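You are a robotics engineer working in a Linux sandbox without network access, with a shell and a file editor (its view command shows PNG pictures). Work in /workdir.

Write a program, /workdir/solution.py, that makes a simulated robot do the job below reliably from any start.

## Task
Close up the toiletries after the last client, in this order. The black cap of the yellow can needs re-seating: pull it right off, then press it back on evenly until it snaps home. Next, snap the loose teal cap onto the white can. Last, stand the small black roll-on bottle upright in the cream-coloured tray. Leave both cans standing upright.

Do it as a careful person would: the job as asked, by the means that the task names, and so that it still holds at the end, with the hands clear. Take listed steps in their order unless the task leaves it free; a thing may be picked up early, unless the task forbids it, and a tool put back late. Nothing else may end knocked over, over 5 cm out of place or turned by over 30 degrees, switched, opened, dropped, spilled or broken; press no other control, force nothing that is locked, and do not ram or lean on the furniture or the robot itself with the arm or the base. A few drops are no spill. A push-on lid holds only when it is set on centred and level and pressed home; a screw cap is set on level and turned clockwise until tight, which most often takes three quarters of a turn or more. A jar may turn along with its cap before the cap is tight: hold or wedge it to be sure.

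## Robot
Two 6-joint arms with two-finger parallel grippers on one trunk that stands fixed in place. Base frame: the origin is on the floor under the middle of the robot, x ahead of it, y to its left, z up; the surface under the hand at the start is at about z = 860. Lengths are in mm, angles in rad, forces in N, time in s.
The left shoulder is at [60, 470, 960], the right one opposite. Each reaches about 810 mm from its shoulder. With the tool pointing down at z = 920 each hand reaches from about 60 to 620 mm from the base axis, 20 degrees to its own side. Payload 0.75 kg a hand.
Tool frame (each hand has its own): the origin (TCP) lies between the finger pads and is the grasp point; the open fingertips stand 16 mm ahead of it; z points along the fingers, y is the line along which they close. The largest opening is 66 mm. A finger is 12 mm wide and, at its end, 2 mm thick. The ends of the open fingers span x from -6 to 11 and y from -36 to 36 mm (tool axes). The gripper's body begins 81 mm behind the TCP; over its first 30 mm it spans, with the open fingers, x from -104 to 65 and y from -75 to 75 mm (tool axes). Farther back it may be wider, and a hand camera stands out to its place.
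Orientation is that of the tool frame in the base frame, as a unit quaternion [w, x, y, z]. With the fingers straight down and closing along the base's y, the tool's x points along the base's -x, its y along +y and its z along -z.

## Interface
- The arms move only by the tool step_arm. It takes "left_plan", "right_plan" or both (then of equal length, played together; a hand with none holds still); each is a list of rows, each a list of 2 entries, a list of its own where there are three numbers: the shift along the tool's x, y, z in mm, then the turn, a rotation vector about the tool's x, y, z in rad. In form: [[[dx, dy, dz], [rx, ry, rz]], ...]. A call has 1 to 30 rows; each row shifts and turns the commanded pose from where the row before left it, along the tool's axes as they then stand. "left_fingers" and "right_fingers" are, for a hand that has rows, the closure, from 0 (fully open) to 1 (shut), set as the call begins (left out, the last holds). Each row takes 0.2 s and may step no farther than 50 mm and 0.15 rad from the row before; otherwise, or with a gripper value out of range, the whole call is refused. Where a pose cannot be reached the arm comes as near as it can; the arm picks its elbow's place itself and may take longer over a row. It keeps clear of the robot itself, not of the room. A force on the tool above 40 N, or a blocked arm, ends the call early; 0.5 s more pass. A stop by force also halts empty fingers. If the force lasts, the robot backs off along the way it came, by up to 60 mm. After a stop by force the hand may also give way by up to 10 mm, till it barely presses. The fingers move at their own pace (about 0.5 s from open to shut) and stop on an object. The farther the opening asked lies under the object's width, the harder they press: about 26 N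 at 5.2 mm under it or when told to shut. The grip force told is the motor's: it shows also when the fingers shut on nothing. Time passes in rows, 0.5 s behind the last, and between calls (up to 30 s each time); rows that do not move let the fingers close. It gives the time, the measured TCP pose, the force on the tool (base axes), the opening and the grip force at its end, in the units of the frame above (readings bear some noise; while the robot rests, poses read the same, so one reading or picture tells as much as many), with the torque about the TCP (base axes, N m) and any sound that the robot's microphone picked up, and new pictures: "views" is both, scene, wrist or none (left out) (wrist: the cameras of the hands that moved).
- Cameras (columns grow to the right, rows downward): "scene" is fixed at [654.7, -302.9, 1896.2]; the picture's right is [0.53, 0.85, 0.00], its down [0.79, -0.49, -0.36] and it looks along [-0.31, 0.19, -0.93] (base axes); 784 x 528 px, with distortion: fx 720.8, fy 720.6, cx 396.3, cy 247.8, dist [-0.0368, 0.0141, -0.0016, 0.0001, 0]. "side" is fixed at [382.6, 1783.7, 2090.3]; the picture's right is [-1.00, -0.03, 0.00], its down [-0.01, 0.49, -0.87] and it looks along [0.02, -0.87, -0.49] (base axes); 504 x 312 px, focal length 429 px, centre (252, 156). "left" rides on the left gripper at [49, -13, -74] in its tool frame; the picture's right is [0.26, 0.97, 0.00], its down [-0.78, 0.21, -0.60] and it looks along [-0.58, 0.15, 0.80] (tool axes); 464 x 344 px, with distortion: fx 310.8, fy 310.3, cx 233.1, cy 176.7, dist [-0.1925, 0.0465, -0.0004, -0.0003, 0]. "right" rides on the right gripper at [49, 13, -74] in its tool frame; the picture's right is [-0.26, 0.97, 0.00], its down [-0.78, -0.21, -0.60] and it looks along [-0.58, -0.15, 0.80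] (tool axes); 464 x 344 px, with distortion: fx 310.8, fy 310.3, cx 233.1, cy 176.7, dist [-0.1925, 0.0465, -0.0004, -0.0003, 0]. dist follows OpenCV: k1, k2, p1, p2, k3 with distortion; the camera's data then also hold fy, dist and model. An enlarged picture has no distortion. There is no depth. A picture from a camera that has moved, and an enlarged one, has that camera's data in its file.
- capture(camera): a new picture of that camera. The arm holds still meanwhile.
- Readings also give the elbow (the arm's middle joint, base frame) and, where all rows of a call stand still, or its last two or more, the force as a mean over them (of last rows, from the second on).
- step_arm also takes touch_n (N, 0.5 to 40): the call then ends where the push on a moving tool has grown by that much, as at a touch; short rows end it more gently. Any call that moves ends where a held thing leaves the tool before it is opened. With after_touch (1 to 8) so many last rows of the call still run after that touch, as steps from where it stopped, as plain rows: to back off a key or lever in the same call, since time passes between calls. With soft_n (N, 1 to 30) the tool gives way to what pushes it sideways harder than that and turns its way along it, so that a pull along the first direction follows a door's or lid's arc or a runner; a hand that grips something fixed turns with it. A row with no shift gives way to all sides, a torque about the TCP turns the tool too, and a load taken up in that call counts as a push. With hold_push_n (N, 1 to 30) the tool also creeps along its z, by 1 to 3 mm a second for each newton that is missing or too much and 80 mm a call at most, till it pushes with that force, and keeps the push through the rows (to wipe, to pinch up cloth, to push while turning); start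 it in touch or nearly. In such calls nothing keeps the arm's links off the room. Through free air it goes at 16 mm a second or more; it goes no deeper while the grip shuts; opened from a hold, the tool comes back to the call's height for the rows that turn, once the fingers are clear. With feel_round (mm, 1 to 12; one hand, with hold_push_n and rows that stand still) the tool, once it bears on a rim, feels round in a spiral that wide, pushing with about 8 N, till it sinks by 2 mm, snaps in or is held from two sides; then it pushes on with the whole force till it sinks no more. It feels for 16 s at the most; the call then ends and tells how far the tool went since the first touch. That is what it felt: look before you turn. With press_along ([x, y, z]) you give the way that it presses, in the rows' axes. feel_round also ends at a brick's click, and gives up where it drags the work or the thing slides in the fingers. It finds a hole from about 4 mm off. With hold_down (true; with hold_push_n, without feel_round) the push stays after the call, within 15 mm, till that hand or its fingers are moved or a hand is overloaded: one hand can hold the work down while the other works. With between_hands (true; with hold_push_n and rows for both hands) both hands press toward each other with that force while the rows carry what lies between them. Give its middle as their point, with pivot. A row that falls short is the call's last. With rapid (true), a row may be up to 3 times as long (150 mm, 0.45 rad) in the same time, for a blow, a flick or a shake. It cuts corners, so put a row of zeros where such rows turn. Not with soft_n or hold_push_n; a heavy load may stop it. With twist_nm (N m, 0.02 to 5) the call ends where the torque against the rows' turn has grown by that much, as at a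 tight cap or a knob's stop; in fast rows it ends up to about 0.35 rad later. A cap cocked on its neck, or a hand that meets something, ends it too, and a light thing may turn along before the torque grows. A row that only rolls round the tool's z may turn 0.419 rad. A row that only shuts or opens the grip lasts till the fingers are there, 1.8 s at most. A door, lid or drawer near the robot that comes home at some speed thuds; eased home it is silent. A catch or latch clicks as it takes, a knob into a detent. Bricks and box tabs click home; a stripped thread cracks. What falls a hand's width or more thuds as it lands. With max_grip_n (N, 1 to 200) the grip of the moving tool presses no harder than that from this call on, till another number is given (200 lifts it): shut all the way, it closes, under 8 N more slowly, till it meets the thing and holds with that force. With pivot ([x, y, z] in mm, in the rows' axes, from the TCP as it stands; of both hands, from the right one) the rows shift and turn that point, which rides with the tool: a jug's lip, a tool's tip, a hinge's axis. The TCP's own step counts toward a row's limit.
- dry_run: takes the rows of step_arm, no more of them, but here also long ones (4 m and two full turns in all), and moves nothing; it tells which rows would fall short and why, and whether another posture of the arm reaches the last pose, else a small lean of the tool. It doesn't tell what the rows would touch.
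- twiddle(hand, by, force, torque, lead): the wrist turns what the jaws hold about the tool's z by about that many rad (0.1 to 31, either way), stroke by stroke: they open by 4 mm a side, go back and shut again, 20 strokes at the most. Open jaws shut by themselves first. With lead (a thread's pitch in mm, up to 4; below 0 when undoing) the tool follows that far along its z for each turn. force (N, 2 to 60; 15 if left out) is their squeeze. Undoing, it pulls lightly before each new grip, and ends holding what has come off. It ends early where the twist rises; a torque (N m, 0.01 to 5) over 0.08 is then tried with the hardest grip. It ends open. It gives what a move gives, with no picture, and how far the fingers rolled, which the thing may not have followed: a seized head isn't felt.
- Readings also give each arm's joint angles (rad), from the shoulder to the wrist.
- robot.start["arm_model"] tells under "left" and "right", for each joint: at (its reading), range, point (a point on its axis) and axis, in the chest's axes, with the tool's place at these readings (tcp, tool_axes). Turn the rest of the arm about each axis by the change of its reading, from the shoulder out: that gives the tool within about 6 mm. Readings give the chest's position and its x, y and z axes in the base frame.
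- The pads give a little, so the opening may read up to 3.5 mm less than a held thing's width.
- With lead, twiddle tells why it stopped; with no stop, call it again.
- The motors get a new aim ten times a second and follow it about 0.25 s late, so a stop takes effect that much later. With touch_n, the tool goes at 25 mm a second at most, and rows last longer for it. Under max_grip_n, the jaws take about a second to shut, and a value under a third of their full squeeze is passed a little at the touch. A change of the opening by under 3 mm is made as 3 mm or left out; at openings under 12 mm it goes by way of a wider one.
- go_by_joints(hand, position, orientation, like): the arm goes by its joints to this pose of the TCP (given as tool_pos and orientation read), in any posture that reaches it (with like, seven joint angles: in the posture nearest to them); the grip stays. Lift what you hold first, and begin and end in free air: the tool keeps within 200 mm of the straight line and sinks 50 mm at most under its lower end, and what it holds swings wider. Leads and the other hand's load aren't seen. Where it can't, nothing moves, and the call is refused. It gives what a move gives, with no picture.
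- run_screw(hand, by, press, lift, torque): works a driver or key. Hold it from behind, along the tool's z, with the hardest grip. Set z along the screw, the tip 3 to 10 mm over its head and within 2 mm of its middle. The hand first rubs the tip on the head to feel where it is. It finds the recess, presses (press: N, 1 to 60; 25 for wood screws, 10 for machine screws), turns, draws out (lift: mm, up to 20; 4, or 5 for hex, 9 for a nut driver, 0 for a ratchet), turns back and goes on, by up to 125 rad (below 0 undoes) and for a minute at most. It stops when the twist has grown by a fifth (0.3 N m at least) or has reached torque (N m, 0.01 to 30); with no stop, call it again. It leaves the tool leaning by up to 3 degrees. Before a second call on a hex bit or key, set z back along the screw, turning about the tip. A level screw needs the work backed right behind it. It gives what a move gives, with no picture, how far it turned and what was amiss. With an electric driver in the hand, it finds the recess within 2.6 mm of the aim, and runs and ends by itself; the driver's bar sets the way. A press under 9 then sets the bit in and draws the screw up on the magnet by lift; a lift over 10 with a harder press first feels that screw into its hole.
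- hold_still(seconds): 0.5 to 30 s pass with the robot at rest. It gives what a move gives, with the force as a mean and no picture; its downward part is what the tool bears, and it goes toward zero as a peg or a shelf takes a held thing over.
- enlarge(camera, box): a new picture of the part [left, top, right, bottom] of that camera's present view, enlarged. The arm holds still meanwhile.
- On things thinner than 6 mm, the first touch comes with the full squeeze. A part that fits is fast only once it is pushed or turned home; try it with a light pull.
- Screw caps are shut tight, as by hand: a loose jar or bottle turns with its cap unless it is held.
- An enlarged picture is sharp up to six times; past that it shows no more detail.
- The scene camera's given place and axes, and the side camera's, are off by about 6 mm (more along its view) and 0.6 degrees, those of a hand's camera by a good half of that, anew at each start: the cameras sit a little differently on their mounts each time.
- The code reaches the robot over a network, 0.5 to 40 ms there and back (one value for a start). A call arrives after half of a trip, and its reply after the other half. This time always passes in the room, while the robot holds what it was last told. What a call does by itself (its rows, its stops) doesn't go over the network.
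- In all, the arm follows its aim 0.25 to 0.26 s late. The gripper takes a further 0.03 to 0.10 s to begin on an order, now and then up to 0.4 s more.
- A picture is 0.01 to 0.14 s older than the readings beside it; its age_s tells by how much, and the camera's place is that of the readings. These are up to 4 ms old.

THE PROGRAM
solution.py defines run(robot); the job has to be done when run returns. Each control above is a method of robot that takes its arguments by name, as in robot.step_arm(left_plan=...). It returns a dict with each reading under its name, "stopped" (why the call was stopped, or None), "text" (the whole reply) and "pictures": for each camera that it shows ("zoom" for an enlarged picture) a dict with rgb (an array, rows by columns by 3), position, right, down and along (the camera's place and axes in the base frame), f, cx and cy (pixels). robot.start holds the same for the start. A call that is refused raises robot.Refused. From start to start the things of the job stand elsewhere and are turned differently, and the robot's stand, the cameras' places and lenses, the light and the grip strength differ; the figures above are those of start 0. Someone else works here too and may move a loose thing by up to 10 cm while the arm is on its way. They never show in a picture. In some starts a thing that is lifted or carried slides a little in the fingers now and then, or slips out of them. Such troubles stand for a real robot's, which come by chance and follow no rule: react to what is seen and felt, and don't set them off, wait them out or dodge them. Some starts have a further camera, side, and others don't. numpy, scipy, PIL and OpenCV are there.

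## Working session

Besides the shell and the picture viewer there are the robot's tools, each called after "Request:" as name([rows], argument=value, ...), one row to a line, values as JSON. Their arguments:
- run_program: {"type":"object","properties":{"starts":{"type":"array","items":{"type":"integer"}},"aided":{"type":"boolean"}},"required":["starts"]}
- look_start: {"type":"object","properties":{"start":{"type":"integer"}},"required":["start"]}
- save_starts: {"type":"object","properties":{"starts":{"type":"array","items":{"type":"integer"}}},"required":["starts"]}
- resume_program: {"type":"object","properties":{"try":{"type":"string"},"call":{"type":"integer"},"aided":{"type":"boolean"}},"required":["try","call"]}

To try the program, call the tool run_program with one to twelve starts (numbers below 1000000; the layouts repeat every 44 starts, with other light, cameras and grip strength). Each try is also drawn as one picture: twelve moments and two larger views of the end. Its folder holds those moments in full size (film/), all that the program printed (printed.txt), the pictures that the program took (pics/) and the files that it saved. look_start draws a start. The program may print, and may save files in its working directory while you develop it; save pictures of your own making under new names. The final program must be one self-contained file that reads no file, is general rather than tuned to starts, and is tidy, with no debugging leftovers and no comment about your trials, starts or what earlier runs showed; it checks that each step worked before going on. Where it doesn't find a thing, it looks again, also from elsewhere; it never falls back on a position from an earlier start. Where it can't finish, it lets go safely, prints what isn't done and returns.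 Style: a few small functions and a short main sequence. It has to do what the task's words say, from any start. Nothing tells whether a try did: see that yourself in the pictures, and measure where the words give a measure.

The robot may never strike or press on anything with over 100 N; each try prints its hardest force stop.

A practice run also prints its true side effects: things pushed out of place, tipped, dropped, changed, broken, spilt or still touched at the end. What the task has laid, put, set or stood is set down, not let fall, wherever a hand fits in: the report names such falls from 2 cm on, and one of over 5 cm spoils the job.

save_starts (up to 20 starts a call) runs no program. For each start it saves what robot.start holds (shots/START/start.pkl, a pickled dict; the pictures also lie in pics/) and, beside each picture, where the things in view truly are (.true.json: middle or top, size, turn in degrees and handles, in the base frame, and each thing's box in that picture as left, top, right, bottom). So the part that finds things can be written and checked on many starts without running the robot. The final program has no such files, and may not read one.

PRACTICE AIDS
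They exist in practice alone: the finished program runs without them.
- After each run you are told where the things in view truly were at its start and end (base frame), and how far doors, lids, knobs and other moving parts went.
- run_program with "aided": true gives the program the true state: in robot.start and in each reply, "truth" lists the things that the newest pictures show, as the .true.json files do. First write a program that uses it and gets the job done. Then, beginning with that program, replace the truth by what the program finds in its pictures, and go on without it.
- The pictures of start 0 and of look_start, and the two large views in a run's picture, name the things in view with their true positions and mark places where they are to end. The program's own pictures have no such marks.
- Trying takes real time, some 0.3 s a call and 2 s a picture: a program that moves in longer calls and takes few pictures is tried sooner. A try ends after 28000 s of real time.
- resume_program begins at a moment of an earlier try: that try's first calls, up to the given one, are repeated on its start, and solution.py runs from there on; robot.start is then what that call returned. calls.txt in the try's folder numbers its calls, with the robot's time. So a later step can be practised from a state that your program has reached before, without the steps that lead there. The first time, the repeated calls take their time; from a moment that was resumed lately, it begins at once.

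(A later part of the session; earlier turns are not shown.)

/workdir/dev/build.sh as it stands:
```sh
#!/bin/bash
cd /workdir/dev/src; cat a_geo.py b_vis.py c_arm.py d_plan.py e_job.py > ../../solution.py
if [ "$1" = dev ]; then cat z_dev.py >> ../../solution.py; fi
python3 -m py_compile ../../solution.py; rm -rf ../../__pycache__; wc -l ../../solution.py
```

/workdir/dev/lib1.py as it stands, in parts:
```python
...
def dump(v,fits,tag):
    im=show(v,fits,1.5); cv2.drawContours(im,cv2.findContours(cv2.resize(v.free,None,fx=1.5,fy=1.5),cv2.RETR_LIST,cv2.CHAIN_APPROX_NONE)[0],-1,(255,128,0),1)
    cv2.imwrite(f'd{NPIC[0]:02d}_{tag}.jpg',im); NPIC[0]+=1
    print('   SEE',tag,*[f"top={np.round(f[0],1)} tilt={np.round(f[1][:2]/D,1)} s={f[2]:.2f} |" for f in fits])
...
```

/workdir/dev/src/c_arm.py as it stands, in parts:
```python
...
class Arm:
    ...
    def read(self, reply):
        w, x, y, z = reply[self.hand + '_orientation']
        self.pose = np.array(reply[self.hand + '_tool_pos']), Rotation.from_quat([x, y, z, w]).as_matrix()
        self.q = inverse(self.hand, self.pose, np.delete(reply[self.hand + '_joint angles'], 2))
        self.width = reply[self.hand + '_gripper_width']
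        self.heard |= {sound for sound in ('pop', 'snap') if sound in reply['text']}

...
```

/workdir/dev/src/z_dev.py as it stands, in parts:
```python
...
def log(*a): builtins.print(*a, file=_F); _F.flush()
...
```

```bash
cd /workdir; cat dev/src/e_job.py dev/src/z_dev.py; cat dev/lg dev/lib.py
```

```text
# ---------------------------------------------------------------- the work cell

class Cell:
    """The arms, where each thing was last seen, and which caps have snapped home."""

    def __init__(self, robot):
        self.robot = robot
        self.arms = {hand: Arm(robot, hand) for hand in SHOULDER}
        self.seen, self.snapped = {}, set()

    def obstacles(self, *but):
        names = [sight.thing.name for sight in but if sight]
        return np.vstack([[[0, 0, 0]], *(surface(sight) for name, sight in self.seen.items() if name not in names)])

    def admit(self, sights):
        for sight in ranked(sights):
            if sight.score > 0.27 and sight.thing.name not in self.seen and all(
                    np.linalg.norm(sight.foot - other.foot) > 35 or TRAY in (sight.thing, other.thing)
                    for other in self.seen.values()):
                self.seen[sight.thing.name] = sight

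    def survey(self):
        """Find all things of the job that stand on the counter."""
        view, self.seen = View(self.robot.capture(camera='scene')['pictures']['scene']), {}
        self.admit(sight for thing in (TRAY, YELLOW_CAN, YELLOW_OPEN, WHITE_CAN, WHITE_OPEN, ROLL_ON) for sight in scan(view, thing))
        for can, cap in ((YELLOW_OPEN, BLACK_CAP), (WHITE_OPEN, TEAL_CAP)):
            if any(sight.thing is can for sight in self.seen.values()):
                self.admit(scan(view, cap))

    def need(self, thing):
        if thing.name not in self.seen:
            raise Trouble(f'the {thing.name} is not to be seen')
        return self.seen[thing.name]


def travel(cell, arm, goal):
    """Go through free air, only as high as need be."""
    def at_height(pose, z):
        pose = moved(pose, UP * (z - pose[0][2]))
        while spare_reach(arm.hand, pose) < 12:
            pose = moved(pose, -10 * heading(bearing(arm.hand, pose[0])))
        return pose

    def margins(z):
        for q in np.linspace(*(inverse(arm.hand, at_height(pose, z)) for pose in (arm.pose, goal)), 12):
            yield room(forward(arm.hand, q), obstacles, arm.load) - 8
    obstacles = cell.obstacles(arm.load)
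    z = choose([(lift / 20, max(arm.pose[0][2], goal[0][2]) + lift) for lift in range(0, 200, 30)], margins)[1]
    for pose in (at_height(arm.pose, z), at_height(goal, z)):
        if min(np.linalg.norm(pose[0] - end[0]) for end in (arm.pose, goal)) > 20:
            arm.jump(pose)
    arm.jump(goal)


def park(cell, arm):
    """Fold an arm in over the robot's base, out of the scene camera's way."""
    yaw = bearing(arm.hand, SHOULDER[OTHER[arm.hand]])
    pose = SHOULDER[arm.hand] + 250 * heading(yaw) + 190 * UP, aim(yaw, np.pi / 2)
    if np.linalg.norm(arm.pose[0] - pose[0]) > 50:
        travel(cell, arm, pose)


def spot(view, sight, span, sway):
    seen = locate(view, sight, span, sway)
    if seen.score < SURE:
        raise Trouble(f'the {sight.thing.name} is not where it was')
    return seen


def close_in(cell, arm, sight, grip):
    """Bring the open hand up to a thing by its camera; gives the thing's place as this arm reckons it."""
    travel(cell, arm, way_in(arm.hand, hold_pose(sight, grip))[0])
    sight, arm.engaged = spot(arm.look(), sight, 45, 0.06), True
    for stop, span, sway in ((1, 12, 0.01), (2, 7, 0.003)):
        arm.glide(way_in(arm.hand, hold_pose(sight, grip))[stop])
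        sight = spot(arm.look(), sight, span, sway)
    return sight


def take(cell, arm, sight, grip):
    sight = close_in(cell, arm, sight, grip)
    arm.settle(hold_pose(sight, grip))
    arm.fingers(1)
    if abs(arm.width - 2 * sight.thing.rings[0][0]) > 8:
        raise Trouble(f'the fingers missed the {sight.thing.name}')
    arm.load = to_tool(arm.pose, sight)
    check_load(arm)
    arm.origin = to_base(arm.pose, arm.load), grip.yaw
    return arm.origin[0]


def check_load(arm):
    """See how the load lies in the fingers now; gives the view with the load blanked out."""
    view, load = arm.look(), to_base(arm.pose, arm.load)
    seen = locate(view, load, 4, 0.02)
    if seen.score < 0.58:
        seen = ranked([seen, locate(view, load, 28, 0.06)])[0]
    if seen.score > SURE:
        arm.load = to_tool(arm.pose, seen)
    view.hide(model(*to_base(arm.pose, arm.load)[1:], view.eye)[0])
    return view


def lift(arm, height):
    """Raise the load by height: a little at first, and on only as it is seen to come along."""
    z = to_base(arm.pose, arm.load).foot[2]
    arm.aloft = True
    for _ in range(4):
        arm.glide(moved(arm.pose, 18 * UP))
        check_load(arm)
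        risen = to_base(arm.pose, arm.load).foot[2] - z
        if risen > 12:
            break
    if height - risen > 8:
        arm.glide(moved(arm.pose, (height - risen) * UP))


def touch_down(arm, pose, depths=(10, 20, 30)):
    """Lower the hand to a pose, and on until something bears its load."""
    arm.glide(moved(pose, 8 * UP), free=False)
    for depth in depths:
        arm.glide(moved(pose, -depth * UP), step=5, free=False)
        if arm.pose[0][2] > pose[0][2] - depth + 5:
            break
    arm.aloft = False
    relax(arm)


def set_down(arm, goal, yaw):
    check_load(arm)
    touch_down(arm, place_pose(arm.load, goal, yaw))


def relax(arm):
    play({arm: [arm.straining(arm.q, 0 * UP)]})


def release(arm):
    relax(arm)
    arm.load = None
    arm.fingers(0)
    arm.engaged = False
    arm.glide(drawn_back(arm.pose))


def shift_can(arm, goal, yaw, height):
    """Carry the held can, low and upright, to stand at a goal."""
    lift(arm, height)
    arm.glide(place_pose(arm.load, raised(goal, height), yaw), free=False)
    set_down(arm, goal, yaw)


def pull_off(arm, holder):
    """Pull ever harder, while the holder bears down as hard, and lift the cap well clear."""
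    start, q, held = arm.pose, arm.q, holder.q
    arm.heard.clear()
    for force in range(3, 37, 3):
        play({arm: [arm.straining(q, force * UP)] * 2, holder: [holder.straining(held, -(force + 3) * UP)] * 2})
        if 'pop' in arm.heard or arm.pose[0][2] > start[0][2] + 15:
            break
    else:
        raise Trouble('the cap does not come off')
    arm.aloft = True
    play({holder: [holder.straining(held, -4 * UP)]})
    arm.glide(moved(start, 60 * UP))


def press(arm, home):
    """Push the cap down ever harder; tells whether it snapped before it went astray."""
    arm.heard.clear()
    arm.glide(home, step=5, free=False)
    q, start = inverse(arm.hand, home, arm.q), arm.pose[0]
    for force in range(3, 34, 3):
        if 'snap' in arm.heard or np.linalg.norm(arm.pose[0] - start) > 5 + force / 8:
            break
        play({arm: [arm.straining(q, -force * UP)] * 2})
    relax(arm)
    return 'snap' in arm.heard


def seat(arm, can, yaw):
    """Bring the held cap down on a can by the hand's camera, and press until it snaps."""
    def pose(up):
        return place_pose(arm.load, raised(can, SEAT + up), yaw)
    for _ in range(3):
        check_load(arm)
        arm.glide(pose(40))
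        for up in (17, 8):
            arm.settle(pose(up), 2.5)
            seen = locate(check_load(arm), can, 6, 0.002)
            can = seen if seen.score > SURE else can
        if press(arm, pose(0)):
            arm.aloft = False
            return
        arm.glide(moved(arm.pose, 35 * UP))
    raise Trouble('the cap does not snap home')


def clear(cell):
    """Put down what the hands hold, and get them out of the way."""
    for arm in sorted(cell.arms.values(), key=lambda arm: -arm.pose[0][2]):
        if arm.aloft and arm.load:
            sight, yaw = arm.origin
            if arm.load.thing in (YELLOW_CAN, WHITE_CAN, WHITE_OPEN):
                shift_can(arm, sight, yaw, 20)
            else:
                travel(cell, arm, place_pose(arm.load, raised(sight, 50), yaw))
                set_down(arm, sight, yaw)
        elif arm.aloft and arm.width > 10:
            touch_down(arm, moved(arm.pose, -8 * UP), range(0, 100, 10))
        arm.aloft = False
        if arm.engaged:
            release(arm)
        park(cell, arm)


# ---------------------------------------------------------------- the job

# Ways to hold a thing, as (cost, height, pitch in degrees).
CAP_STYLES = [(abs(pitch - 42) / 5 + (height - 25), height, pitch) for height in (25, 28) for pitch in (30, 34, 38, 42, 48, 54)]
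BOTTLE_STYLES = [(abs(pitch - 65) / 8, 38, pitch) for pitch in range(40, 91, 10)]


def reseat(cell, can, bare, cap):
    """One hand holds the can while the other pulls its cap off and presses it on again."""
    def plan_work(hand, can, beside):
        return plan_best([(cost, (pitch * DEG,)) for cost, height, pitch in CAP_STYLES if height == 25],
                         lambda pitch: plan_grip(hand, raised(can, SEAT), 24, pitch, way_off, cell.obstacles(can), beside))
    value, (hold, grip) = plan_hold(cell, can, plan_work)
    holder, arm = hold.arm, cell.arms[OTHER[hold.arm.hand]]
    home = take(cell, holder, can, hold.grip)
    if hold.shift.any():
        shift_can(holder, home._replace(foot=home.foot + hold.shift), hold.yaw, hold.lift)
    cell.seen[can.thing.name] = there = can._replace(foot=can.foot + hold.shift)
    seen = take(cell, arm, there, grip._replace(height=SEAT + grip.height))
    arm.origin = raised(seen, SEAT)._replace(thing=cap), grip.yaw
    arm.load = to_tool(arm.pose, arm.origin[0])
    pull_off(arm, holder)
    seat(arm, seen._replace(thing=bare), grip.yaw)
    cell.snapped.add(cap)
    release(arm)
    park(cell, arm)
    if hold.shift.any():
        shift_can(holder, home, hold.grip.yaw, hold.lift)
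    cell.seen[can.thing.name] = can


def fit(cell, can, cap):
    """Put a loose cap on a can. The hand first visits the can, since the cap will hide it."""
    value, (arm, pick, place) = plan_transfer(cell, cap, raised(can, SEAT), CAP_STYLES, way_on)
    can = close_in(cell, arm, can, place._replace(height=SEAT + place.height))
    arm.glide(drawn_back(arm.pose))
    arm.engaged = False
    take(cell, arm, cap, pick)
    lift(arm, 40)
    above = hold_pose(raised(can, SEAT), place)
    travel(cell, arm, way_on(arm.hand, above)[0])
    if np.linalg.norm(raised(spot(check_load(arm), can, 20, 0.02), SEAT).foot - raised(can, SEAT).foot) > 25:
        raise Trouble(f'the {can.thing.name} is not where it was')
    arm.glide(moved(above, 75 * UP))
    seat(arm, can, place.yaw)
    cell.snapped.add(cap.thing)


def close_can(cell, closed, bare, cap):
    can = cell.need(closed)
    if can.thing is bare:
        fit(cell, can, cell.need(cap))
    elif cap not in cell.snapped:
        reseat(cell, can, bare, cap)
    else:
        return True


def stow_roll_on(cell):
    bottle, tray = cell.need(ROLL_ON), cell.need(TRAY)
    offset = bottle.foot - tray.foot
    if abs(offset @ tray.axis) < 65 and abs(offset @ np.cross(UP, tray.axis)) < 80:
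        return True
    goal = Sight(1, ROLL_ON, tray.foot + 4 * UP, UP)
    value, (arm, pick, place) = plan_transfer(cell, bottle, goal, BOTTLE_STYLES, way_up)
    seen = take(cell, arm, bottle, pick)
    goal = seen._replace(foot=goal.foot + seen.foot - bottle.foot)
    lift(arm, 70)
    travel(cell, arm, place_pose(arm.load, raised(goal, 70), place.yaw))
    set_down(arm, goal, place.yaw)


STEPS = (('re-seating the black cap', lambda cell: close_can(cell, YELLOW_CAN, YELLOW_OPEN, BLACK_CAP)),
         ('capping the white can', lambda cell: close_can(cell, WHITE_CAN, WHITE_OPEN, TEAL_CAP)),
         ('standing the roll-on in the tray', stow_roll_on))


def run(robot):
    cell, troubles = Cell(robot), 0
    for _ in range(7):
        try:
            clear(cell)
            cell.survey()
            if all(step(cell) for _, step in STEPS):
                return print('done')
        except Trouble as trouble:
            print(trouble)


# ======== dev logging
import builtins, time, traceback, sys
np.set_printoptions(precision=1, suppress=True, linewidth=220)
_F = open('out.txt', 'w'); _N = [0, 0]; _TRUTH = {}
def log(*a): builtins.print(*a, file=_F); _F.flush()
def print(*a): builtins.print(*a); log('PRINT', *a)
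_STD = ('clock', 'left_', 'right_', 'chest', 'left joints', 'right joints')
_NAMES = {'mousse can': 'Y', 'mousse cap': 'Bc', 'dry shampoo can': 'W', 'dry shampoo cap': 'Tc', 'roll on bottle': 'Ro', 'sorting tray': 'Tr'}
def _truth(r):
    o = []
    for t in r.get('truth') or []:
        if t['name'] in _NAMES and 'centre' in t:
            s = f"{_NAMES[t['name']]}({t['centre'][0]:.0f},{t['centre'][1]:.0f},z{t['foot_top_z'][0]:.0f},t{t['tilt']})"
            if _TRUTH.get(t['name']) != s: o.append(s)
            _TRUTH[t['name']] = s
    if o: log('      TRUE', *o)
class _Robot:
    def __init__(s, r): s.r = r; s.start = r.start; s.Refused = r.Refused; _truth(r.start)
    def __getattr__(s, name):
        def call(**kw):
            fr = [f.name for f in traceback.extract_stack()[:-1] if f.name not in ('play', '<module>', 'run', 'call')]
            try: r = getattr(s.r, name)(**kw); _N[0] += 1
            except s.Refused as e: _N[0] += 1; log(f'{_N[0]:3d} REFUSED', name, e); raise
            if name in ('capture', 'enlarge'):
                if 'heard' in r['text']: log('   (capture)', [l for l in r['text'].split('\n') if 'heard' in l])
                _truth(r); return r
            hs = [h for h in SHOULDER if h + '_plan' in kw or kw.get('hand') == h]
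            x = [l[:200] for l in r['text'].split('\n') if not l.startswith(_STD)]
            log(f"{_N[0]:3d} {'.'.join(fr[-2:])[-22:]:22s} t={r['clock']:.0f}", *[f"{h[0]} {np.array(r[h+'_tool_pos'])} q5={r[h+'_joint angles'][5]:.2f} F={np.array(r[h+'_force']).round()} w={r[h+'_gripper_width']}" for h in hs], *x)
            return r
        return call
_locate = locate
def locate(view, sight, span, sway):
    s = _locate(view, sight, span, sway)
    im = cv2.resize(view.picture['rgb'][:, :, ::-1], None, fx=1.5, fy=1.5)
    cv2.drawContours(im, cv2.findContours(cv2.resize(view.free, None, fx=1.5, fy=1.5), cv2.RETR_LIST, cv2.CHAIN_APPROX_NONE)[0], -1, (255, 128, 0), 1)
    for g, c in ((sight, (0, 0, 255)), (s, (0, 255, 0))):
        for p in view.project(model(g.thing, g.foot, g.axis, view.eye)[0])[::2 if g is sight else 1]: cv2.circle(im, (int(p[0] * 1.5), int(p[1] * 1.5)), 1, c, -1)
    cv2.putText(im, f'{_N[0]} {s.thing.name} {s.score:.2f}', (5, 505), 0, 0.8, (0, 255, 255), 2)
    cv2.imwrite(f'd{_N[1]:02d}.jpg', im)
    import pickle; pickle.dump((view.picture, view.beige, view.free, tuple(sight.thing), sight.foot, sight.axis, span, sway), open(f'v{_N[1]:02d}.pkl', 'wb'))
    log(f'      SEE d{_N[1]:02d} {s.thing.name} s={s.score:.2f} top={s.foot + s.axis * (s.thing.rings[-1][1] - 25)} d={s.foot - sight.foot + (s.axis - sight.axis) * (s.thing.rings[-1][1] - 25)} tilt={s.axis[:2] / DEG}'); _N[1] += 1
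    return s
_survey = Cell.survey
def _s(self, *a, **k):
    try: return _survey(self, *a, **k)
    finally: log('   SURVEY', *[f'{n}{"*" if len(s.thing.rings) == 5 and s.thing.rings[-1][1] > 190 else ""} {s.foot[:2].round()} {s.score:.2f} |' for n, s in self.seen.items()])
Cell.survey = _s
_glide = Arm.glide
def _g(self, pose, *a, **k):
    _glide(self, pose, *a, **k); _F.seek(_F.tell() - 1); log(f' e={self.pose[0] - pose[0]} r={np.linalg.norm(turn_vector(self.pose[1].T @ pose[1])) / DEG:.1f}')
Arm.glide = _g
_jump = Arm.jump
def _j(self, pose, *a, **k):
    _jump(self, pose, *a, **k); _F.seek(_F.tell() - 1); log(f' e={self.pose[0] - pose[0]}')
Arm.jump = _j
_hold, _transfer = plan_hold, plan_transfer
def _fmt(x):
    if isinstance(x, Grip): return f'h{x.height:.0f}/y{x.yaw / DEG:.0f}/p{x.pitch / DEG:.0f}'
    if isinstance(x, Arm): return x.hand
    if isinstance(x, tuple): return '(' + ' '.join(map(_fmt, x)) + ')'
    return f'{x:.1f}' if isinstance(x, float) else str(x)
def plan_hold(*a, **k):
    r = _hold(*a, **k); log('   PLAN hold', _fmt(r)); return r
def plan_transfer(*a, **k):
    r = _transfer(*a, **k)
    log('   PLAN transfer', _fmt(r))
    return r
_run = run
def run(robot):
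    t0 = time.process_time()
    try: _run(_Robot(robot))
    except Exception as e:
        log(traceback.format_exc()); builtins.print('CRASH', repr(e))
    log('cpu', round(time.process_time() - t0))
#!/bin/bash
# lg run from to : log between call numbers, without joint noise
awk -v a=$2 -v b=$3 '{ if ($1 ~ /^[0-9]+$/) n=$1; if (n>=a && n<=b) print }' runs/$1/out.txt | sed 's/_[gj]\.//; s/  */ /g; s/\[ /[/g; s/ \]/]/g; s/\. / /g; s/\.\]/]/g' | cut -c1-230
import sys,time,types,pickle,glob,os,re
sys.path.insert(0,'/workdir/dev')
exec(''.join(open('/workdir/dev/src/'+f).read() for f in ('a_geo.py','b_vis.py','c_arm.py','d_plan.py','e_job.py')))
np.set_printoptions(precision=1,suppress=True,linewidth=200)
THINGS=[YELLOW_CAN,YELLOW_OPEN,WHITE_CAN,WHITE_OPEN,BLACK_CAP,TEAL_CAP,ROLL_ON,TRAY]
def load(f):
    pic,beige,free,th,foot,axis,span,sway=pickle.load(open(f,'rb'))
    v=View(pic,beige); v.free=free
    thing=min((t for t in THINGS if t.name==th[0]),key=lambda t:abs(t.rings[-1][1]-th[1][-1][1]) if t.rings else 0)
    return v,Sight(0,thing,foot,axis),span,sway
def draw(view,sights,txt='',z=1.5):
    im=cv2.resize(view.picture['rgb'][:,:,::-1],None,fx=z,fy=z)
    for g,c in zip(sights,((0,255,0),(0,0,255),(255,0,255),(255,255,0))):
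        for p in view.project(model(g.thing,g.foot,g.axis,view.eye)[0]): cv2.circle(im,(int(p[0]*z),int(p[1]*z)),1,c,-1)
    cv2.putText(im,txt,(5,im.shape[0]-10),0,0.5*z,(0,255,255),2); return im
def top(s): return s.foot+s.axis*(s.thing.rings[-1][1]-25)
```

```bash
cd /workdir; ls runs | tail -20; dev/lg 016_start1 0 45
```

```text
010_start8
011_start2
012_start2
013_start2
014_start19
014_start2
014_start3
014_start8
015_start19
015_start2
015_start3
015_start8
016_start0
016_start1
016_start19
016_start2
016_start4
016_start5
016_start6
016_start8
 TRUE Y(563,-109,z860,t0) W(412,149,z860,t0) Ro(361,-334,z860,t0) Tc(390,230,z860,t0) Tr(346,-145,z860,t0) Bc(563,-109,z1011,t0)
 1 jump t=2 l [59.9 216.7 1148] q5=1.86 F=[1 -11 10] w=66.0 e=[-0.1 -3.3 -2]
 2 jump t=3 r [298.9 -470 1149.1] q5=1.87 F=[-11 0 -13] w=66.0 e=[-0.2 0.6 -0.9]
 3 jump t=6 r [60.8 -218.4 1149.8] q5=1.85 F=[2 -11 -12] w=66.0 e=[0.8 1.6 -0.2]
 SURVEY yellow can* [565 -118] 0.64 | tray [352 -153] 0.60 | roll-on [363 -345] 0.54 | white can [414 141] 0.50 | teal cap [389 220] 0.67 |
 PLAN hold (20.3 ((left h120/y-39/p6 [0 20 0] -0.7 20) h24/y56/p42))
 5 jump t=26 l [496.9 -60.5 1142.3] q5=-0.28 F=[-9 14 2] w=66.0 e=[1.5 -0 -5.7]
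 6 jump t=28 l [495.7 -60.4 1004.9] q5=-0.45 F=[1 -3 6] w=66.0 e=[0.3 0.1 -5.1]
 SEE d00 yellow can s=0.67 top=[567.8 -109.1 1033.1] d=[2.7 8.5 -1.2] tilt=[1.9 1.8]
 8 glide t=31 l [532.5 -80.7 984.5] q5=-0.36 F=[-13 15 5] w=66.0 e=[1.4 1.5 -6.3] r=0.7
 SEE d01 yellow can s=0.68 top=[566.6 -107.8 1032.9] d=[-1.2 1.2 -0.2] tilt=[2.3 1.7]
 10 glide t=33 l [554.3 -102.3 978.7] q5=-0.29 F=[-16 15 6] w=66.0 e=[-0.9 -0.5 -2] r=0.3
 SEE d02 yellow can s=0.63 top=[566.7 -107.9 1034.1] d=[0.1 -0.1 1.2] tilt=[2.2 1.6]
 12 glide t=34 l [564.8 -108.3 978.1] q5=-0.26 F=[-15 13 8] w=66.0 e=[0.2 1.1 -1.8] r=0.3
 13 glide t=35 l [564.5 -110.2 979.7] q5=-0.24 F=[-15 11 9] w=66.0 e=[-0.1 -0.8 -0.2] r=0.3
 14 take.fingers t=36 l [565.1 -110.2 980] q5=-0.24 F=[-13 10 7] w=47.3
 SEE d03 yellow can s=0.60 top=[565.8 -108.3 1030.4] d=[-0.9 -0.4 -3.7] tilt=[1.7 1.7]
 16 glide t=38 l [565.8 -110.7 985.6] q5=-0.22 F=[5 -7 -15] w=47.3 e=[0.7 -0.5 -12.4] r=1.1
 TRUE Y(563,-110,z865,t1) Bc(564,-110,z1016,t1)
 SEE d04 yellow can s=0.56 top=[567.1 -108.9 1035.4] d=[-0.3 0.1 -0.7] tilt=[3 1]
 SEE d05 yellow can s=0.62 top=[567.1 -108.4 1040.6] d=[-0.3 0.7 4.5] tilt=[1.5 2.9]
 18 glide t=40 l [566.9 -111.5 992.9] q5=-0.21 F=[7 -8 -18] w=47.3 e=[1.1 -0.8 -10.7] r=0.7
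 TRUE Y(564,-110,z871,t2) Bc(566,-111,z1022,t2)
 SEE d06 yellow can s=0.59 top=[568.6 -110.1 1044.5] d=[0 -0.4 -3.4] tilt=[2 2.1]
 20 glide t=41 l [565.9 -107.1 986] q5=-0.21 F=[-11 12 7] w=47.3 stops so far: 1, the hardest at 40 N stopped in row 2 (left hand): the force on the tool passed its limit at 40 N (the readings are from after the stop); the command
PRINT stopped in row 2 (left hand): the force on the tool passed its limit at 40 N (the readings are from after the stop); the commanded pose is now the measured one
 21 glide t=42 l [564.4 -109.2 986.5] q5=-0.20 F=[3 -2 -1] w=47.3 stops so far: 2, the hardest at 40 N stopped in row 3 (left hand): the force on the tool passed its limit at 40 N (the readings are from after the stop); the comman
PRINT stopped in row 3 (left hand): the force on the tool passed its limit at 40 N (the readings are from after the stop); the commanded pose is now the measured one
 22 glide t=44 l [564.6 -109.1 988.1] q5=-0.20 F=[-0 -1 0] w=47.3 stops so far: 3, the hardest at 40 N stopped in row 3 (left hand): the force on the tool passed its limit at 40 N (the readings are from after the stop); the comman
PRINT stopped in row 3 (left hand): the force on the tool passed its limit at 40 N (the readings are from after the stop); the commanded pose is now the measured one
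 23 glide t=45 l [565.4 -107.9 987.3] q5=-0.21 F=[0 -0 -0] w=47.3 stops so far: 4, the hardest at 40 N stopped in row 3 (left hand): the force on the tool passed its limit at 40 N (the readings are from after the stop); the comman
PRINT stopped in row 3 (left hand): the force on the tool passed its limit at 40 N (the readings are from after the stop); the commanded pose is now the measured one
 24 glide t=46 l [566.9 -107.3 992.7] q5=-0.23 F=[15 -20 -30] w=47.3 stops so far: 4, the hardest at 40 N e=[1.5 0.6 -12.6] r=1.0
 TRUE Y(562,-105,z869,t5) Bc(567,-109,z1019,t5)
 SEE d07 yellow can s=0.63 top=[569.7 -107.5 1043.4] d=[-1.6 1.4 -0.7] tilt=[4.6 -1]
 26 glide t=48 l [567.1 -107.3 996.8] q5=-0.24 F=[1 -2 -0] w=47.3 stops so far: 5, the hardest at 40 N stopped in row 2 (left hand): the force on the tool passed its limit at 40 N (the readings are from after the stop); the comman
PRINT stopped in row 2 (left hand): the force on the tool passed its limit at 40 N (the readings are from after the stop); the commanded pose is now the measured one
 27 glide t=49 l [566.7 -107 996.9] q5=-0.26 F=[0 -1 1] w=47.3 stops so far: 6, the hardest at 40 N stopped in row 3 (left hand): the force on the tool passed its limit at 40 N (the readings are from after the stop); the commanded
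PRINT stopped in row 3 (left hand): the force on the tool passed its limit at 40 N (the readings are from after the stop); the commanded pose is now the measured one
 28 glide t=51 l [567 -106.9 1002] q5=-0.28 F=[4 -7 -1] w=47.3 stops so far: 7, the hardest at 40 N stopped in row 3 (left hand): the force on the tool passed its limit at 40 N (the readings are from after the stop); the commanded
PRINT stopped in row 3 (left hand): the force on the tool passed its limit at 40 N (the readings are from after the stop); the commanded pose is now the measured one
cpu 22
```

View /workdir/start0/pics/000_scene.png

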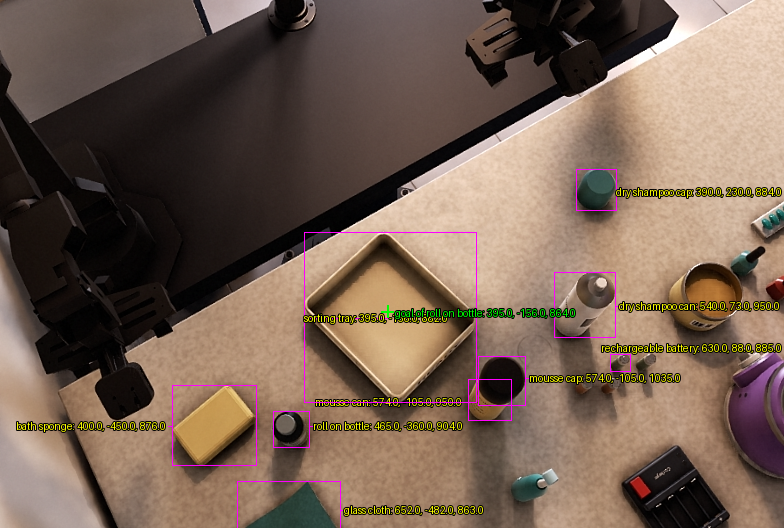

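```bash
cd /workdir; ls runs/016_start1 runs/016_start1/pics | head -60; head -c 1500 runs/016_start1/calls.txt; ls runs; ls dev; cat dev/t10.py; cat dev/kin.py
```

```text
runs/016_start1:
calls.txt
d00.jpg
d01.jpg
d02.jpg
d03.jpg
d04.jpg
d05.jpg
d06.jpg
d07.jpg
film
film.png
out.txt
pics
printed.txt
solution.py
v00.pkl
v01.pkl
v02.pkl
v03.pkl
v04.pkl
v05.pkl
v06.pkl
v07.pkl

runs/016_start1/pics:
000_left.json
000_left.png
000_right.json
000_right.png
000_scene.json
000_scene.png
000_side.json
000_side.png
005_scene.json
005_scene.png
009_left.json
009_left.png
011_left.json
011_left.png
014_left.json
014_left.png
018_left.json
018_left.png
020_left.json
020_left.png
023_left.json
023_left.png
030_left.json
030_left.png
1 2.0 s go_by_joints
2 3.2 s go_by_joints
3 5.7 s go_by_joints
4 5.7 s capture
5 26.3 s go_by_joints
6 28.1 s go_by_joints
7 28.1 s capture
8 31.2 s step_arm
9 31.2 s capture
10 32.8 s step_arm
11 32.8 s capture
12 33.9 s step_arm
13 34.6 s step_arm
14 36.2 s step_arm
15 36.2 s capture
16 37.5 s step_arm
17 37.6 s capture
18 39.7 s step_arm
19 39.7 s capture
20 40.9 s step_arm
21 42.3 s step_arm
22 43.8 s step_arm
23 45.2 s step_arm
24 46.4 s step_arm
25 46.4 s capture
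26 47.5 s step_arm
27 48.9 s step_arm
28 50.6 s step_arm
004_start0
005_start0
006_start0
007_start32
007_start6
008_start0
009_start0
010_start8
011_start2
012_start2
013_start2
014_start19
014_start2
014_start3
014_start8
015_start19
015_start2
015_start3
015_start8
016_start0
016_start1
016_start19
016_start2
016_start4
016_start5
016_start6
016_start8
a1.py
build.sh
cal.py
e1.py
e2.py
e3.py
e4.py
e5.py
fit0.py
kin.py
lg
lib.py
lib0.py
lib1.py
mk.sh
mont.py
src
t1.py
t10.py
t2.py
t3.py
t4.py
t5.py
t6.py
t7.py
t8.py
t9.py
tab.py
vis0.py
import sys,time,types; sys.path.insert(0,'/workdir/dev')
exec(''.join(open('/workdir/dev/src/'+f).read() for f in ('a_geo.py','b_vis.py','c_arm.py','d_plan.py','e_job.py')))
from kin import truth,start
np.set_printoptions(precision=0,suppress=True,linewidth=200)
FIX={14:{'dry shampoo cap':(440,130)},21:{'dry shampoo cap':(440,130)},20:{'sorting tray':(636,-201)}}
def mk(s):
    T=truth(s); c=Cell.__new__(Cell); c.arms={h:types.SimpleNamespace(hand=h,load=None) for h in SHOULDER}; c.seen={}
    for n,th in (('mousse can',YELLOW_CAN),('dry shampoo can',WHITE_OPEN),('dry shampoo cap',TEAL_CAP),('roll on bottle',ROLL_ON),('sorting tray',TRAY)):
        t=T.get(n) or dict(centre=FIX[s][n],yaw=20)
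        c.seen[th.name]=Sight(1,th,np.r_[t['centre'][:2],860.],heading(t['yaw']*DEG) if th is TRAY else UP)
    return c
def g(hand,foot,grip): return f'h{grip.height:.0f} p{grip.pitch/DEG:.0f} s{(grip.yaw-bearing(hand,foot))/DEG:.0f}'
if __name__=='__main__':
  for s in range(int(sys.argv[1]),44,2):
    cell=mk(s); can=cell.seen['yellow can']; t0=time.time()
    def plan_work(hand, can, beside):
        return plan_best([(cost, (pitch * DEG,)) for cost, height, pitch in CAP_WAYS if height == 25],
                         lambda pitch: plan_grip(hand, on_top(can), 24, pitch, TAKING + PULLING, cell.obstacles(can), beside))
    v,(h,grip)=plan_hold(cell,can,plan_work)
    o=f'{s:2d} {time.time()-t0:4.1f}s Y {v:3.0f} {h.arm.hand[0]} {g(h.arm.hand,can.foot,h.grip)} {h.shift[:2]} l{h.lift} {g(OTHER[h.arm.hand],can.foot+h.shift,grip)}'
    can, cap = cell.seen['white can'], cell.seen['teal cap']
    v,(arm,pick,place)=plan_transfer(cell, SHOULDER, cap, on_top(can), CAP_WAYS, SEATING)
    o+=f' | T {v:3.0f} {arm.hand[0]} {g(arm.hand,cap.foot,pick)} {g(arm.hand,can.foot,place)}'
    bottle, tray = cell.seen['roll-on'], cell.seen['tray']; goal = bottle._replace(foot=tray.foot + 4 * UP)
    v,(arm,pick,place)=plan_transfer(cell, SHOULDER, bottle, goal, BOTTLE_WAYS, ((0, 35), (0, 70)))
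    o+=f' | R {v:3.0f} {arm.hand[0]} {g(arm.hand,bottle.foot,pick)} {g(arm.hand,goal.foot,place)}'
    print(o,flush=True)
import numpy as np, pickle, json, glob
from scipy.spatial.transform import Rotation as Rot
def rv(v): return Rot.from_rotvec(v).as_matrix()
def fk_model(m,q):
    R=np.eye(3); t=np.zeros(3)
    for p,a,q0,qi in zip(m['point'],m['axis'],m['at'],q):
        Ri=rv(np.array(a)*(qi-q0)); p=np.array(p)
        t=t+R@(p-Ri@p); R=R@Ri
    return R@np.array(m['tcp'])+t, R@np.array(m['tool_axes']).T
def truth(s):
    T={}
    for f in glob.glob(f'/workdir/shots/{s}/pics/*.true.json'):
        for t in json.load(open(f))['things']:
            if 'centre' in t: T[t['name']]=t
    return T
def start(s): return pickle.load(open(f'/workdir/shots/{s}/start.pkl','rb'))
```

```bash
cd /workdir; python3 - <<'E'
p='dev/src/z_dev.py'; s=open(p).read()
s=s.replace("""            if name in ('capture', 'enlarge'):
                if 'heard'""","""            _REC.append((_N[0], name, fr[-3:], kw, {k: v for k, v in r.items() if k != 'pictures'}))
            if name in ('capture', 'enlarge'):
                if 'heard'""")
s=s.replace("_TRUTH = {}","_TRUTH = {}; _REC = []")
s=s.replace("    log('cpu',","    import pickle; pickle.dump(_REC, open('rec.pkl', 'wb'))\n    log('cpu',")
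open(p,'w').write(s)
E
dev/build.sh dev
```

```text
1041 ../../solution.py
```

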